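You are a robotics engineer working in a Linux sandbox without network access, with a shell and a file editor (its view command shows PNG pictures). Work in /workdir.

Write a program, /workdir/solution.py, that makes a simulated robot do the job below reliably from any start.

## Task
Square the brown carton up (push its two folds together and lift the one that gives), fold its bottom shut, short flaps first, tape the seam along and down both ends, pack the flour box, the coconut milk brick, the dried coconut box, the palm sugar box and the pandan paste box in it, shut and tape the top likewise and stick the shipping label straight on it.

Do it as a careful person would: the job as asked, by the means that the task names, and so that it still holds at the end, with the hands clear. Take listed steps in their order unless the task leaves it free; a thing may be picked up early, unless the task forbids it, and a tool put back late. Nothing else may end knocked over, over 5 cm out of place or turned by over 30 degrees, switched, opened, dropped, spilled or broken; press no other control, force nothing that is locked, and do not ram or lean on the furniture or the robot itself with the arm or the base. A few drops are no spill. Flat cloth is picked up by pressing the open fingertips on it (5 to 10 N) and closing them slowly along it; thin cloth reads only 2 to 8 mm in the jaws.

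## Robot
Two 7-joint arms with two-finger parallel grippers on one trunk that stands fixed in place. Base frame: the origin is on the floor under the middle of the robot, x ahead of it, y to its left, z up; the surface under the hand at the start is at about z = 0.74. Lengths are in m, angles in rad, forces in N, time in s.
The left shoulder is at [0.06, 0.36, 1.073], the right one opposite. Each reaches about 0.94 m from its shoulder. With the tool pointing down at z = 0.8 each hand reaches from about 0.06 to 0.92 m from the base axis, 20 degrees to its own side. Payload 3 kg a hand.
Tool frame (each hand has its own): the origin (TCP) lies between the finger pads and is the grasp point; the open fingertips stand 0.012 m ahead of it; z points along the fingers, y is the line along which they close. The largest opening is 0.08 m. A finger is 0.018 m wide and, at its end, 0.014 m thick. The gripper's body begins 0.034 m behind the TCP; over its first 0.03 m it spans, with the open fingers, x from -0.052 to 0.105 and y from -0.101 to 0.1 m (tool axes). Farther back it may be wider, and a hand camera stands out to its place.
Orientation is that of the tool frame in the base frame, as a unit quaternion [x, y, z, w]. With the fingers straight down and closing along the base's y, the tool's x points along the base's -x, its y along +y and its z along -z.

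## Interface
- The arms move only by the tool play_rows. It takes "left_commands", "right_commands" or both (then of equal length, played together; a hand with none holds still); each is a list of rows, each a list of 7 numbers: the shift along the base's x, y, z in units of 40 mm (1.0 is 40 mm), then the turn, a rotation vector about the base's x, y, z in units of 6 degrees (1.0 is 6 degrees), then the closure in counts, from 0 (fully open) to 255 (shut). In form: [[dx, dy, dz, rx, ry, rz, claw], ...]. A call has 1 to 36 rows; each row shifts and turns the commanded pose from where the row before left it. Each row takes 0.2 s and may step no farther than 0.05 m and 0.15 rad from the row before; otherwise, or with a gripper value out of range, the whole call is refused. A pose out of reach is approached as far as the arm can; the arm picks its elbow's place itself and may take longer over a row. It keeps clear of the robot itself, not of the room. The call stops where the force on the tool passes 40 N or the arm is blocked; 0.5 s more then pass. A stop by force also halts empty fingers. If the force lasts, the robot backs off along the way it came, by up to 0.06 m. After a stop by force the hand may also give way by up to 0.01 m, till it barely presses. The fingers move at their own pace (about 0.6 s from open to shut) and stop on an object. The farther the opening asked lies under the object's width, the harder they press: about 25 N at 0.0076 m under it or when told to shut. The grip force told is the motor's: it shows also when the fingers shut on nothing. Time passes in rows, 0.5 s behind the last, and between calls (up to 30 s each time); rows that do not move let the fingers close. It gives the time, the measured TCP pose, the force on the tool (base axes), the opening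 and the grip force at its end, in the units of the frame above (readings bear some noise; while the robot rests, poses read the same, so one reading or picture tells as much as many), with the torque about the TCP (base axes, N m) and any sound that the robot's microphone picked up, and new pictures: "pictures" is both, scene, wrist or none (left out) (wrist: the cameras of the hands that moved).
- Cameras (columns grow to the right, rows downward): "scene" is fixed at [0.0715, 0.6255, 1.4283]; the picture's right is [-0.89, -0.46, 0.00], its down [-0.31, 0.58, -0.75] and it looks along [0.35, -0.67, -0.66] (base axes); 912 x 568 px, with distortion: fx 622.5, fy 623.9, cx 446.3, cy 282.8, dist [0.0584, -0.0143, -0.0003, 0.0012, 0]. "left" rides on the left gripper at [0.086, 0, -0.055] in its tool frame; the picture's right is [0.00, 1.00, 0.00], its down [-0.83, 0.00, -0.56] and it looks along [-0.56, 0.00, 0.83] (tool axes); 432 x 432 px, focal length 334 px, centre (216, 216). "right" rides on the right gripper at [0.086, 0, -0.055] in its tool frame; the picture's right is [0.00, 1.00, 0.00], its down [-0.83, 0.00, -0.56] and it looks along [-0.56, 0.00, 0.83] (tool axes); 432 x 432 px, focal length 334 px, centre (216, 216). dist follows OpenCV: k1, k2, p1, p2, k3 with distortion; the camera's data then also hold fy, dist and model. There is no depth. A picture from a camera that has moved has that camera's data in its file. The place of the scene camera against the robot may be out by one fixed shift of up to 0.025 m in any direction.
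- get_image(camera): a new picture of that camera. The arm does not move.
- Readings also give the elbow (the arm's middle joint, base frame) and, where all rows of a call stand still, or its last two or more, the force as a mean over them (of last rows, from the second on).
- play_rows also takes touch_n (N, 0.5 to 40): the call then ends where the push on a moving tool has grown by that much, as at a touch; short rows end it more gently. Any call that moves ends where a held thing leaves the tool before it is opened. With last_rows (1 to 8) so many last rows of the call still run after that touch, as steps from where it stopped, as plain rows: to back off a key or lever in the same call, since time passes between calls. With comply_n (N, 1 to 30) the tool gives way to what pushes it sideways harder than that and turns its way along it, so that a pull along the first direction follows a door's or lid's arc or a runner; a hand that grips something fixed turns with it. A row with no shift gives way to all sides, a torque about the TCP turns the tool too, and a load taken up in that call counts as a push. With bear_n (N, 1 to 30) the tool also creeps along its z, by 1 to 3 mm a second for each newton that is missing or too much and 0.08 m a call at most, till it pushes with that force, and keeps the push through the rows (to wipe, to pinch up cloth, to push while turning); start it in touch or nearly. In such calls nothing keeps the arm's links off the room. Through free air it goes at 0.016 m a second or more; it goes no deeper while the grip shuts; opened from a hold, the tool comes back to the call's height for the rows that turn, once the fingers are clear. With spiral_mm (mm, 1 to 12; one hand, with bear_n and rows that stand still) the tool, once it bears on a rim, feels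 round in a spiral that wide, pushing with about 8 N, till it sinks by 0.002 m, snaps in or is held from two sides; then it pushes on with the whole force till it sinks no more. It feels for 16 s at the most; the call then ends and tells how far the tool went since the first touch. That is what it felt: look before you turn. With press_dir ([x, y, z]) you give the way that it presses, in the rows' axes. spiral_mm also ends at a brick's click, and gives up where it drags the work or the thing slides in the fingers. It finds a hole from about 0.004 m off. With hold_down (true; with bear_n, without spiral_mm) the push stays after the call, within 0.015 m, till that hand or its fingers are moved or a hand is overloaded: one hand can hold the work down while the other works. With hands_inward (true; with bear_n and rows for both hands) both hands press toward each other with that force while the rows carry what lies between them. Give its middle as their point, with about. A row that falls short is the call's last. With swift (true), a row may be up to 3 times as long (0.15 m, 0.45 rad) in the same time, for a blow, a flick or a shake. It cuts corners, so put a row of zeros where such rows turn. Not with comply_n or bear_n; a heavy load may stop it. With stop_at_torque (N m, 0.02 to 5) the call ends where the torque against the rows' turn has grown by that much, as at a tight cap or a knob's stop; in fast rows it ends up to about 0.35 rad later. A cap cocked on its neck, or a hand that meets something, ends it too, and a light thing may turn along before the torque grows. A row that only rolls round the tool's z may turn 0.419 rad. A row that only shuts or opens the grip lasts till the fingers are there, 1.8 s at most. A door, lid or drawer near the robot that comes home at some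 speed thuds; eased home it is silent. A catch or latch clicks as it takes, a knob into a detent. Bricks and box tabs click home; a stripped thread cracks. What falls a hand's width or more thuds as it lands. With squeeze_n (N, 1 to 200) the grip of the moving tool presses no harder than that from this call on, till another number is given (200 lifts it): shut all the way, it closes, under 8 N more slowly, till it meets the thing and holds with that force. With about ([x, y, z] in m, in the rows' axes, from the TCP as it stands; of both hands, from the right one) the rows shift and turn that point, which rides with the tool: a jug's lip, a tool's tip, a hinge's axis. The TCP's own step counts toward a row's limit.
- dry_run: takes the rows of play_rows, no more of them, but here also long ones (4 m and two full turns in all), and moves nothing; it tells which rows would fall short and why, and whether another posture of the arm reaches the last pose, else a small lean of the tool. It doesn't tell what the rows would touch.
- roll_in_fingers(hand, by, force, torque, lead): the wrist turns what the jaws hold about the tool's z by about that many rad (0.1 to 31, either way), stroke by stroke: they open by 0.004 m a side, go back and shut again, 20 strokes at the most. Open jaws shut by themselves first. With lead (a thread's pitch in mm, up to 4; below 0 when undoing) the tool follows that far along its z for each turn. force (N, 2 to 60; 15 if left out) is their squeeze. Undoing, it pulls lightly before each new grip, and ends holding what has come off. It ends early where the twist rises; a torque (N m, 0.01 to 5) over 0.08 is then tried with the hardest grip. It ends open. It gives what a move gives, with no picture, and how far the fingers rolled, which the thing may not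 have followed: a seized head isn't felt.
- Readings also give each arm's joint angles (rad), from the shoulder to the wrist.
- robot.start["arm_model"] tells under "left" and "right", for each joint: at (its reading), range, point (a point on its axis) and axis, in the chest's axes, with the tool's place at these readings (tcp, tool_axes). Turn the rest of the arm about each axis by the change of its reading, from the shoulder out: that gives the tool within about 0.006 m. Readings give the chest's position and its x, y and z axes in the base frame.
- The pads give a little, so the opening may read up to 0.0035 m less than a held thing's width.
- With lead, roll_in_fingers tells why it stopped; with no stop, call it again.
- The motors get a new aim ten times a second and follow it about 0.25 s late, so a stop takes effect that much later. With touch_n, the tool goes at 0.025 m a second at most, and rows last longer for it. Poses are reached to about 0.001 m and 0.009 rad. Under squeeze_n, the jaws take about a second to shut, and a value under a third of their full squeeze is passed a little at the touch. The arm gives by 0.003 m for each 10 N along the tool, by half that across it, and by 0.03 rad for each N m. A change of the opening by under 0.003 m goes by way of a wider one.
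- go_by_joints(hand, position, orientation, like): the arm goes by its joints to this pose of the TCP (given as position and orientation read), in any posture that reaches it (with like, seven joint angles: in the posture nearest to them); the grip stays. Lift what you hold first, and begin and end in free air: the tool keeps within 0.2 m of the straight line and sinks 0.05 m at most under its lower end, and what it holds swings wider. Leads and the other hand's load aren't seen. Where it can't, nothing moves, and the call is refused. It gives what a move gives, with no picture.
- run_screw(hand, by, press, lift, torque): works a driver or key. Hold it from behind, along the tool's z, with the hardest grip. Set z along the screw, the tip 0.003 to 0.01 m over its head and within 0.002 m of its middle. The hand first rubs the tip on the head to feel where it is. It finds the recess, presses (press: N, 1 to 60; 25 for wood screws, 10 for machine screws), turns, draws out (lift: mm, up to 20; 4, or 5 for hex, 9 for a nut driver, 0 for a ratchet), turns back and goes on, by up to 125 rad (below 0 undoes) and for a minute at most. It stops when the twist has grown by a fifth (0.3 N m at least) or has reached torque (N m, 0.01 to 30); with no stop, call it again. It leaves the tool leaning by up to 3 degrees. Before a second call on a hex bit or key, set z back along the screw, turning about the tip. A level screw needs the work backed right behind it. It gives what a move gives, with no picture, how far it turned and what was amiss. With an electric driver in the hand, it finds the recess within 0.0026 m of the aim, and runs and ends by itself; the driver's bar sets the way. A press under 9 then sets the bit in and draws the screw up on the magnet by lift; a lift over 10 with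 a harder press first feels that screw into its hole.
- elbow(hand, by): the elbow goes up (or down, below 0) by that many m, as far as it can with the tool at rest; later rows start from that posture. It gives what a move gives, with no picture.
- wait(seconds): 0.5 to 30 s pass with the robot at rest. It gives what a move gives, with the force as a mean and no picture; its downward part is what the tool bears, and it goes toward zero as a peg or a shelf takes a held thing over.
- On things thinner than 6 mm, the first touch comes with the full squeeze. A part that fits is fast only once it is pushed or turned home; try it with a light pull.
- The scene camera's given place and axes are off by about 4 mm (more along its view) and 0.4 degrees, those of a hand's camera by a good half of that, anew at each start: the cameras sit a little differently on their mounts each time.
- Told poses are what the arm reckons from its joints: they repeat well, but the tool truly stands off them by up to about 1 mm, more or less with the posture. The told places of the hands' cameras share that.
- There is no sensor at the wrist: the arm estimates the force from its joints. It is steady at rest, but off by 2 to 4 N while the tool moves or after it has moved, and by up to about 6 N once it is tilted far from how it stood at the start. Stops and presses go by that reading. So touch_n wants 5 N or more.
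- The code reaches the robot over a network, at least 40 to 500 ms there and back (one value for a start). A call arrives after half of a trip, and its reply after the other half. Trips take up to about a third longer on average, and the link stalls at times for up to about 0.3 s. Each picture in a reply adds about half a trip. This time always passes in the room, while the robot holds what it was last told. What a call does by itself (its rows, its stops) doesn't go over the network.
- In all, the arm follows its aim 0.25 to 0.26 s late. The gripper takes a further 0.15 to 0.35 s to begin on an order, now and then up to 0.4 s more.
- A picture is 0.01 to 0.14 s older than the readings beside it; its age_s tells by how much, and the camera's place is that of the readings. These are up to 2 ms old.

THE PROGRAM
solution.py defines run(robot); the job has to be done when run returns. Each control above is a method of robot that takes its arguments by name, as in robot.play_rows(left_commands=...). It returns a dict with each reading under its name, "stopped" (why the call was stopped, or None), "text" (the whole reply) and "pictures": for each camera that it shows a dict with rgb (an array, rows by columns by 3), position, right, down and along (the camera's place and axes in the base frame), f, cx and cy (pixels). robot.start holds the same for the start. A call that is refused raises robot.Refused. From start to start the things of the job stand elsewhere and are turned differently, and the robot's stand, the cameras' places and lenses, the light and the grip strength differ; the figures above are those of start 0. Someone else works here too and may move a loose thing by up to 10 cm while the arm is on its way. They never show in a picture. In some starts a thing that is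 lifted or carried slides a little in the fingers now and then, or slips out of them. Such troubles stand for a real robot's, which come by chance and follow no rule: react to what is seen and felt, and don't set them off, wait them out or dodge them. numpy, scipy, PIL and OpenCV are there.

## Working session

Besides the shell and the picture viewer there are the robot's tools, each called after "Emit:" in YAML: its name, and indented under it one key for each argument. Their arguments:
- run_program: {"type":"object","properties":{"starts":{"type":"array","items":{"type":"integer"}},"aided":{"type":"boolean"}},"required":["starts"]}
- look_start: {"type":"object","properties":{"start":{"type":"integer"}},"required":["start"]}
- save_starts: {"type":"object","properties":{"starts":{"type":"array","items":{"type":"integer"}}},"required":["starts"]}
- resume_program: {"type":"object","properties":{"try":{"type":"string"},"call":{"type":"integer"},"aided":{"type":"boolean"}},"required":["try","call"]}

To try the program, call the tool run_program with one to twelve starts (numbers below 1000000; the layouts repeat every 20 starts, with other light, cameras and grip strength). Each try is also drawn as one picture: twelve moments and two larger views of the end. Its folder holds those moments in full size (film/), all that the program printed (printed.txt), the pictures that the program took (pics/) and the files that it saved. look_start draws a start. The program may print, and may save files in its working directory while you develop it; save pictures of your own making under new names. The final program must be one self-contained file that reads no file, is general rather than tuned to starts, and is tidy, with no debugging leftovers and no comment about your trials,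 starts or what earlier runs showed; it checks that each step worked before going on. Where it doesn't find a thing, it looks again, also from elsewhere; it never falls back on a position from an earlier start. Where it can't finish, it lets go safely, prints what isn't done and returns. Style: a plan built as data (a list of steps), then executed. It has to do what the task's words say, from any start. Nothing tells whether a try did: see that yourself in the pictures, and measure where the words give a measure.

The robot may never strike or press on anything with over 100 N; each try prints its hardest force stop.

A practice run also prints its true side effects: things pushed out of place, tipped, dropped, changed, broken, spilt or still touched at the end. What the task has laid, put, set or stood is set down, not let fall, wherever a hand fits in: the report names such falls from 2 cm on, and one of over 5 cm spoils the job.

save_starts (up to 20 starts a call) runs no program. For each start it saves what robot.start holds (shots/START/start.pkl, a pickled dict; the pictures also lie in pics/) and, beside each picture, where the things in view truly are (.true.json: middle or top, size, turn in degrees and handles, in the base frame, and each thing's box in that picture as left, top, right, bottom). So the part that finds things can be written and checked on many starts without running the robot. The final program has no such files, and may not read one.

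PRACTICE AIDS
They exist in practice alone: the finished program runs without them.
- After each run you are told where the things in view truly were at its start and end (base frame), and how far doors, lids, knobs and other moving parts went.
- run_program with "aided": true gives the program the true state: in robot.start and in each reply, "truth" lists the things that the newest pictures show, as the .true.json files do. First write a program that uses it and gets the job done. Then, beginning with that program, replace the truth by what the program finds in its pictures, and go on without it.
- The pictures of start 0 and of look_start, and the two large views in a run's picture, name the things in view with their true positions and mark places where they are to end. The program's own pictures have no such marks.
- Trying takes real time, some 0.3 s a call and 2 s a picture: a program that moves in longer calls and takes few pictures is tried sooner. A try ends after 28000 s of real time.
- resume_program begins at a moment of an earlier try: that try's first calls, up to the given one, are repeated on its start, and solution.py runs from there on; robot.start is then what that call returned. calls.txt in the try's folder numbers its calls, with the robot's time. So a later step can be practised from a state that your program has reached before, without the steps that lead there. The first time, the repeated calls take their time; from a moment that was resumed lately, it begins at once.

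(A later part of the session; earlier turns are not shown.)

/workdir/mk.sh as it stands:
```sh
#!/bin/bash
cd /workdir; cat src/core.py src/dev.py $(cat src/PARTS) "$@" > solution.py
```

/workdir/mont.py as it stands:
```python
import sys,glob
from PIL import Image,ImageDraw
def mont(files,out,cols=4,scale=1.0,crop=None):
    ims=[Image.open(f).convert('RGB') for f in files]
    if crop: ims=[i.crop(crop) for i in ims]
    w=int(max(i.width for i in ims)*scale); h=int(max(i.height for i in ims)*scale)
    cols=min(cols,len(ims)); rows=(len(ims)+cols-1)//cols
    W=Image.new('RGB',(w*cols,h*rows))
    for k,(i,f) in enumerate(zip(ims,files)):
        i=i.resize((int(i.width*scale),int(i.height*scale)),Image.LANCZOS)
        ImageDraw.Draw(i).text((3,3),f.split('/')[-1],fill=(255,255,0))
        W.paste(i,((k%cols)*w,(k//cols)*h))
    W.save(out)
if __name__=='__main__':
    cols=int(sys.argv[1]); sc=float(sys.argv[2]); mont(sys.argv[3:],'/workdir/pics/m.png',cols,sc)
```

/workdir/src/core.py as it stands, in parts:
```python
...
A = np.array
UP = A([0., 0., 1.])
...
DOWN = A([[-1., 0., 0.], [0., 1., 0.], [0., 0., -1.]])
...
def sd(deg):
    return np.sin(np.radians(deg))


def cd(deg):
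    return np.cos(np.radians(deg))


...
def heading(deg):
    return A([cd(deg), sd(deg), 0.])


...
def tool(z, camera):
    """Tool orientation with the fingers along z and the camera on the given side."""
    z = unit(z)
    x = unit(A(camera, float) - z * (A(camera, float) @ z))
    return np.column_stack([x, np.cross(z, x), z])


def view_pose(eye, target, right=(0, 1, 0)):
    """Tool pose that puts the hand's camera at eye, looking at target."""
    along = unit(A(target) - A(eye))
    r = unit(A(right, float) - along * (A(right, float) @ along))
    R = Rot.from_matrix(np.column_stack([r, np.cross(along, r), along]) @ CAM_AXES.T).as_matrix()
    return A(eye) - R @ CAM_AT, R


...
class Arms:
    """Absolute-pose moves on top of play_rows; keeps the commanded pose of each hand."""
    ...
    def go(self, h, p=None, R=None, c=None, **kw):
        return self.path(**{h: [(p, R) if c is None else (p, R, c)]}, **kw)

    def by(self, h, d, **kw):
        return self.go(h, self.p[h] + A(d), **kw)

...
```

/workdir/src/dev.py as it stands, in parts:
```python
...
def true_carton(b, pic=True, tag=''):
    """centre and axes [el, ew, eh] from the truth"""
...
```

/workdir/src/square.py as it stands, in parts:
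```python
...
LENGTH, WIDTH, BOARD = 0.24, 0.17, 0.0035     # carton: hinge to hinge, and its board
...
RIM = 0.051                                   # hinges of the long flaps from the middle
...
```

View /workdir/pics/m.png

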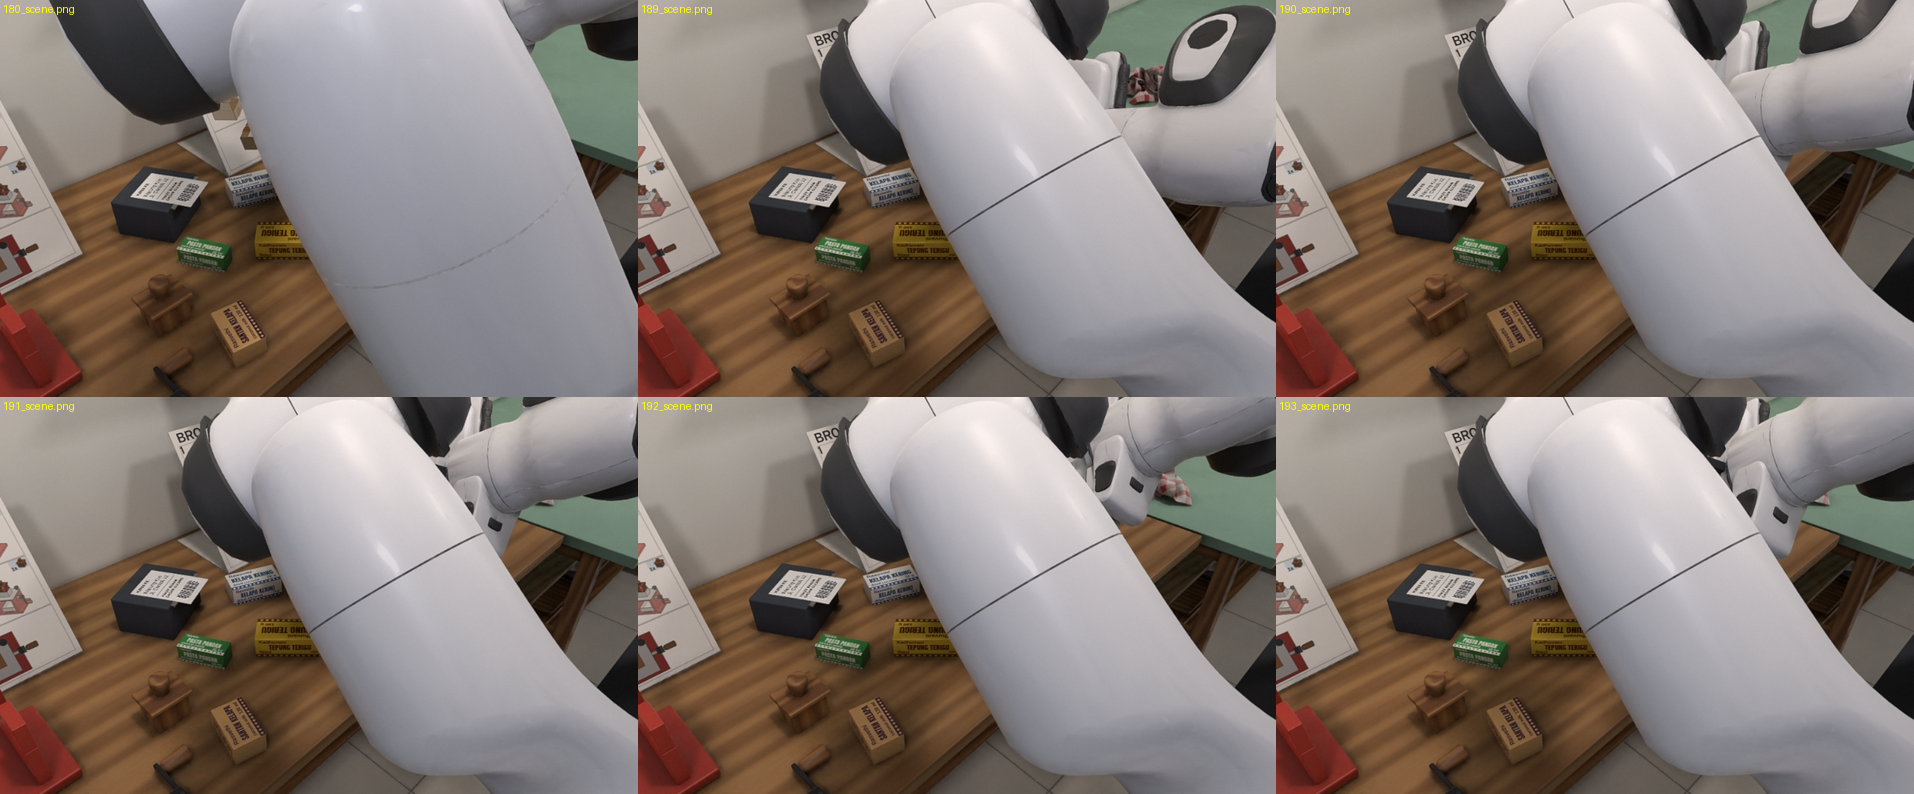

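```bash
cd /workdir; cat > exp/t7.py <<'E'
def run(robot):
    b = Arms(robot)
    c = A([0.543, -0.129, 0.876]); u = heading(-54.1); t = -u; w = np.cross(UP, u)
    top = c + UP * (RIM + BOARD)
    b.by('left', UP * 0.1 + w * 0.1)
    b.go('left', A([0.6, 0.25, 1.1]), DOWN, 0)
    b.by('right', UP * 0.1); b.go('right', A([0.55, -0.5, 1.2]), tool(heading(17) * sd(45) - UP * cd(45), [0, -1, 0]), pictures='both')
    b.go('left', *view_pose(top + t * 0.22 + UP * 0.2, top + t * 0.06, w), pictures='both'); true_carton(b, False)
    b.go('left', *view_pose(top - t * 0.02 + UP * 0.25, top - t * 0.06, w), pictures='wrist')
E
./mk.sh exp/t7.py
```

```text
(no output)
```

Emit:
resume_program:
  try: "runs/042_start4"
  call: 152
  aided: true

```text
start 4: the program ran to its end; ended at 531 s after 6 calls; force stops 0; side effects: kit gun is still touched; picture: runs/043_start4/film.png
truly, at the start (base frame, m): brown carton middle [0.518, -0.103, 0.742], turned -90.0 degrees; flour box middle [0.556, 0.106, 0.76], turned 20.0 degrees; brown carton inside top [0.473, -0.103, 0.828], turned -90.0 degrees; coconut milk brick middle [0.492, 0.274, 0.758], turned -14.0 degrees; dried coconut box middle [0.75, 0.028, 0.759], turned -112.0 degrees; palm sugar box middle [0.741, -0.165, 0.757], turned 2.0 degrees; pandan paste box middle [0.663, 0.21, 0.757], turned -151.0 degrees; shipping label middle [0.79, 0.185, 0.815], turned -59.0 degrees; wooden pusher middle [0.603, 0.325, 0.781], turned -90.0 degrees; brown carton back top flap middle [0.612, -0.273, 0.752], turned to 0.0 degrees (shut 90.0, open 0.0); brown carton front top flap middle [0.612, -0.103, 0.742], turned to 0.0 degrees (shut 90.0, open 0.0); brown carton back wall middle [0.518, -0.273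, 0.752], turned to 178.0 degrees (shut 90.0, open 0.0); brown carton left top flap middle [0.608, -0.068, 0.749], turned to 0.0 degrees (shut 90.0, open 0.0); crank handle middle [0.49, 0.376, 0.753], turned 0.0 degrees; carton leaflet middle [0.932, -0.185, 0.873], turned -90.0 degrees; brown carton left wall middle [0.518, -0.068, 0.749], turned to 2.0 degrees (shut 90.0, open 0.0)
truly, at the end (base frame, m): brown carton middle [0.475, -0.179, 0.876], turned -54.0 degrees; flour box middle [0.582, 0.085, 0.76], turned 44.0 degrees; brown carton inside top [0.545, -0.127, 0.921], turned -54.0 degrees; coconut milk brick middle [0.492, 0.274, 0.758], turned -14.0 degrees; dried coconut box middle [0.75, 0.028, 0.759], turned -112.0 degrees; palm sugar box middle [0.741, -0.165, 0.757], turned 2.0 degrees; pandan paste box middle [0.663, 0.21, 0.757], turned -151.0 degrees; shipping label middle [0.79, 0.185, 0.815], turned -59.0 degrees; red tape gun middle [0.562, -0.446, 1.162], turned 67.0 degrees; brown carton front bottom flap middle [0.51, -0.153, 0.927], turned to 89.8 degrees (shut 90.0, open 0.0); brown carton back bottom flap middle [0.581, -0.101, 0.927], turned to 90.0 degrees (shut 90.0, open 0.0); brown carton right bottom flap middle [0.592, -0.191, 0.923], turned to 89.7 degrees (shut 90.0, open 0.0); brown carton left bottom flap middle [0.499, -0.064, 0.923], turned to 89.7 degrees (shut 90.0, open 0.0); brown carton back wall middle [0.615, -0.076, 0.876], turned to 90.0 degrees (shut 90.0, open 0.0); brown carton right wall middle [0.618, -0.225, 0.876], turned to 90.0 degrees (shut 90.0, open 0.0); brown carton left wall middle [0.473, -0.029, 0.876], turned to 90.0 degrees (shut 90.0, open 0.0)
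truly, parts that move: brown carton back top flap turns from 90 (shut) to 0 (open) degrees: 0 at the start, 0 to 1.1 on the way, 0.9 at the end; brown carton front top flap turns from 90 (shut) to 0 (open) degrees: 0 at the start, 0 to 0 on the way, 0 at the end; brown carton back wall turns from 90 (shut) to 0 (open) degrees: 178 at the start, 90 to 178 on the way, 90 at the end; brown carton left top flap turns from 90 (shut) to 0 (open) degrees: 0 at the start, 0 to 0 on the way, -0 at the end; brown carton left wall turns from 90 (shut) to 0 (open) degrees: 2 at the start, 2 to 90 on the way, 90 at the end; brown carton left bottom flap turns from 90 (shut) to 0 (open) degrees: 89.7 at the start, 89.7 to 89.7 on the way, 89.7 at the end; brown carton front bottom flap turns from 90 (shut) to 0 (open) degrees: 89.7 at the start, 89.7 to 89.8 on the way, 89.8 at the end; brown carton back bottom flap turns from 90 (shut) to 0 (open) degrees: 89.7 at the start, 89.7 to 90 on the way, 90 at the end
```

```bash
cd /workdir; ./lg; R=$(ls -d runs/* | tail -1); python3 mont.py 3 1 $(ls $R/pics/*left.png | tail -2) runs/042_start4/pics/$(ls runs/042_start4/pics | grep left.png | tail -1)
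```

```text
    C 545 -127 876 yaw -53.6 eh -0.00 0.00 -1.00 res 1 bB=90 lB=90 fB=90 lT=-0
SHORT ['left hand out of reach, approached as far as the arm can: row 5 (row 5: the arm is stretched; short by 0.023 m and 0.052 rad)']
```

View /workdir/pics/m.png

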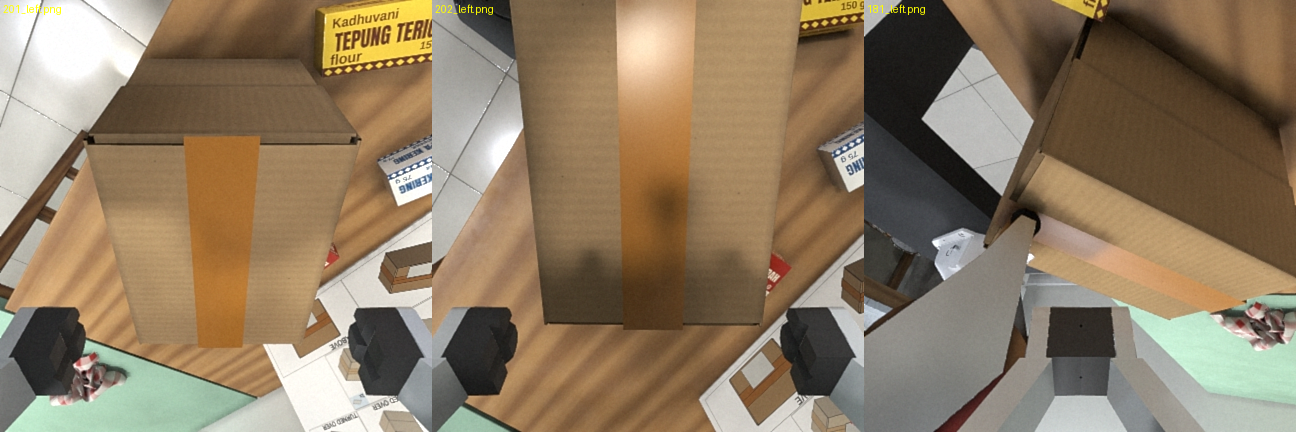

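```bash
cd /workdir; cat src/core.py src/dev.py
```

```text
import math

import cv2
import numpy as np
from scipy.spatial.transform import Rotation as Rot

A = np.array
UP = A([0., 0., 1.])
HANDS = ('left', 'right')
DOWN = A([[-1., 0., 0.], [0., 1., 0.], [0., 0., -1.]])
TIP = 0.012                                   # fingertips ahead of the TCP
CAM_AT = A([0.086, 0., -0.055])               # hand camera in the tool frame
CAM_AXES = np.column_stack([[0, 1, 0], [-0.828, 0, -0.5607], [-0.5607, 0, 0.828]])


class Trouble(Exception):
    """A step did not work out."""


def sd(deg):
    return np.sin(np.radians(deg))


def cd(deg):
    return np.cos(np.radians(deg))


def unit(v):
    v = A(v, float)
    return v / np.linalg.norm(v)


def turn(axis, deg):
    return Rot.from_rotvec(unit(axis) * math.radians(deg)).as_matrix()


def heading(deg):
    return A([cd(deg), sd(deg), 0.])


def bearing(v):
    return math.degrees(math.atan2(v[1], v[0]))


def wrap(deg, period=360.):
    return (deg + period / 2) % period - period / 2


def tool(z, camera):
    """Tool orientation with the fingers along z and the camera on the given side."""
    z = unit(z)
    x = unit(A(camera, float) - z * (A(camera, float) @ z))
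    return np.column_stack([x, np.cross(z, x), z])


def view_pose(eye, target, right=(0, 1, 0)):
    """Tool pose that puts the hand's camera at eye, looking at target."""
    along = unit(A(target) - A(eye))
    r = unit(A(right, float) - along * (A(right, float) @ along))
    R = Rot.from_matrix(np.column_stack([r, np.cross(along, r), along]) @ CAM_AXES.T).as_matrix()
    return A(eye) - R @ CAM_AT, R


def claw(opening):
    return int(round(np.clip(255 * (1 - opening / 0.08), 0, 255)))


class Arms:
    """Absolute-pose moves on top of play_rows; keeps the commanded pose of each hand."""

    def __init__(self, robot):
        self.robot = robot
        self.last = robot.start
        self.p, self.R, self.c = {}, {}, {}
        for h in HANDS:
            self.sync(h)
            self.c[h] = 255 if self.last[h + '_finger_force'] > 3 else claw(self.width(h))

    def pos(self, h):
        return A(self.last[h + '_position'], float)

    def rot(self, h):
        return Rot.from_quat(self.last[h + '_orientation']).as_matrix()

    def force(self, h):
        return A(self.last[h + '_ft_force'], float)

    def width(self, h):
        return self.last[h + '_gripper_width']

    def sync(self, h):
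        self.p[h], self.R[h] = self.pos(h), self.rot(h)

    def _interpolate(self, paths, step, spin):
        """Poses and closures row by row; a waypoint is (position, orientation[, closure])."""
        now = {h: (self.p[h], self.R[h], self.c[h]) for h in paths}
        rows = []
        for k in range(max(map(len, paths.values()))):
            legs, n = {}, 1
            for h, path in paths.items():
                p0, R0, c0 = now[h]
                w = path[min(k, len(path) - 1)]
                p = p0 if w[0] is None else A(w[0], float)
                R = R0 if w[1] is None else w[1]
                c = w[2] if len(w) > 2 else c0
                rv = Rot.from_matrix(R @ R0.T).as_rotvec()
                n = max(n, math.ceil(np.linalg.norm(p - p0) / step - 1e-6), math.ceil(np.linalg.norm(rv) / spin - 1e-6))
                legs[h], now[h] = (p0, p - p0, R0, rv, c), (p, R, c)
            for i in range(1, n + 1):
                rows.append({h: (p0 + d * i / n, Rot.from_rotvec(rv * i / n).as_matrix() @ R0, c)
                             for h, (p0, d, R0, rv, c) in legs.items()})
        return rows

    def _commands(self, rows):
        out = {}
        for h in rows[0]:
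            p0, R0, out[h + '_commands'] = self.p[h], self.R[h], []
            for row in rows:
                p, R, c = row[h]
                rv = Rot.from_matrix(R @ R0.T).as_rotvec()
                out[h + '_commands'].append([*map(float, (p - p0) / 0.04), *map(float, np.degrees(rv) / 6), int(c)])
                p0, R0 = p, R
        return out

    def path(self, left=None, right=None, step=0.04, spin=0.13, hold=0, pictures=None, **options):
        """Follows the waypoints; returns why it was stopped, or None."""
        paths = {h: v for h, v in (('left', left), ('right', right)) if v is not None}
        rows = self._interpolate(paths, step, spin)
        rows += rows[-1:] * hold
        while rows:
            chunk, rows = rows[:36], rows[36:]
            extra = {'pictures': pictures} if pictures and not rows else {}
            self.last = self.robot.play_rows(**self._commands(chunk), **extra, **options)
            why = self.last['stopped']
            for h in paths:
                self.p[h], self.R[h], self.c[h] = chunk[-1][h]
            if why:
                for h in paths if 'left the tool' in why or 'as was asked' in why else HANDS:
                    self.sync(h)
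                note('STOPPED', why)
                return why
            for h in paths:
                if options.get('bear_n') or options.get('comply_n') or 'short' in self.last['text']:
                    self.sync(h)
            if 'short' in self.last['text']:
                note('SHORT', [l for l in self.last['text'].split('\n') if 'short' in l])
            if rows:
                rows[:1] = self._interpolate({h: [rows[0][h]] for h in paths}, step * 1.01, spin * 1.01)
        return None

    def go(self, h, p=None, R=None, c=None, **kw):
        return self.path(**{h: [(p, R) if c is None else (p, R, c)]}, **kw)

    def by(self, h, d, **kw):
        return self.go(h, self.p[h] + A(d), **kw)

    def grip(self, h, c, **kw):
        return self.go(h, None, None, c, **kw)

    def wait(self, seconds):
        self.last = self.robot.wait(seconds=seconds)

    def picture(self, camera):
        reply = self.robot.get_image(camera=camera)
        if 'left_position' in reply:
            self.last = reply
        return reply['pictures'][camera]
_log = open('log.txt', 'w')
def note(*a):
    print(*a, file=_log); _log.flush()
f3 = lambda v, n=0: " ".join(f"{x:.{n}f}" for x in v)
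def show(b, tag='', hands=HANDS):
    o = f"[{tag}] t={b.last.get('clock')}"
    for h in hands:
        e = np.degrees(Rot.from_matrix(b.rot(h) @ b.R[h].T).magnitude())
        o += f" | {h[0].upper()} {f3(b.pos(h)*1000)} e {f3((b.pos(h)-b.p[h])*1000)} {e:.1f}d F {f3(b.force(h),0)} w {b.width(h)*1000:.1f}"
    note(o)
def joints(b, h): note('    q', h, f3(b.last[h+'_joint angles'], 2), 'elbow', f3(b.last[h+'_elbow'], 2))
def T(b, name):
    l = [t for t in b.last.get('truth', []) if t['name'] == name]
    return l[0] if l else None
def true_carton(b, pic=True, tag=''):
    """centre and axes [el, ew, eh] from the truth"""
    if pic: b.picture('scene')
    side = {'front': (0, 0.0868), 'back': (0, -0.0868), 'left': (-0.1218, 0), 'right': (0.1218, 0)}
    X, Y, o = [], [], ''
    for t in sorted(b.last.get('truth', []), key=lambda t: t['name'][::-1]):
        w = t['name'].split()
        if w[:2] != ['brown', 'carton'] or w[-1] == 'inside': continue
        if len(w) == 2: X.append([*side['front'], 0]); Y.append(t['centre']); continue
        if w[2] not in side: note('??', t); continue
        if w[3] == 'wall': X.append([*side[w[2]], 0]); Y.append(t['centre'])
        else:
            X.append([*side[w[2]], (0.051 if w[2] in ('front', 'back') else 0.047) * (1 if w[3] == 'top' else -1)]); Y.append(t['pivot'])
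        o += f" {w[2][0]}{w[3][0].upper()}={t['now']:.0f}"
    X, Y = A(X), A(Y)
    if len(X) < 3: note('   carton?', o); return None
    R = Rot.align_vectors(Y - Y.mean(0), X - X.mean(0))[0].as_matrix(); c = Y.mean(0) - R @ X.mean(0)
    note(f"   {tag} C {f3(c*1000)} yaw {bearing(R[:,0]):.1f} eh {f3(R[:,2],2)} res {np.abs(X@R.T+c-Y).max()*1000:.0f}{o}")
    return c, R
import re
def dry(b, left=None, right=None):
    """one row per waypoint"""
    paths = {h: v for h, v in (('left', left), ('right', right)) if v is not None}
    n = max(len(v) for v in paths.values())
    rows = [{h: (A(v[min(k, len(v)-1)][0]), v[min(k, len(v)-1)][1], b.c[h]) for h, v in paths.items()} for k in range(n)]
    return b.robot.dry_run(**b._commands(rows))
```

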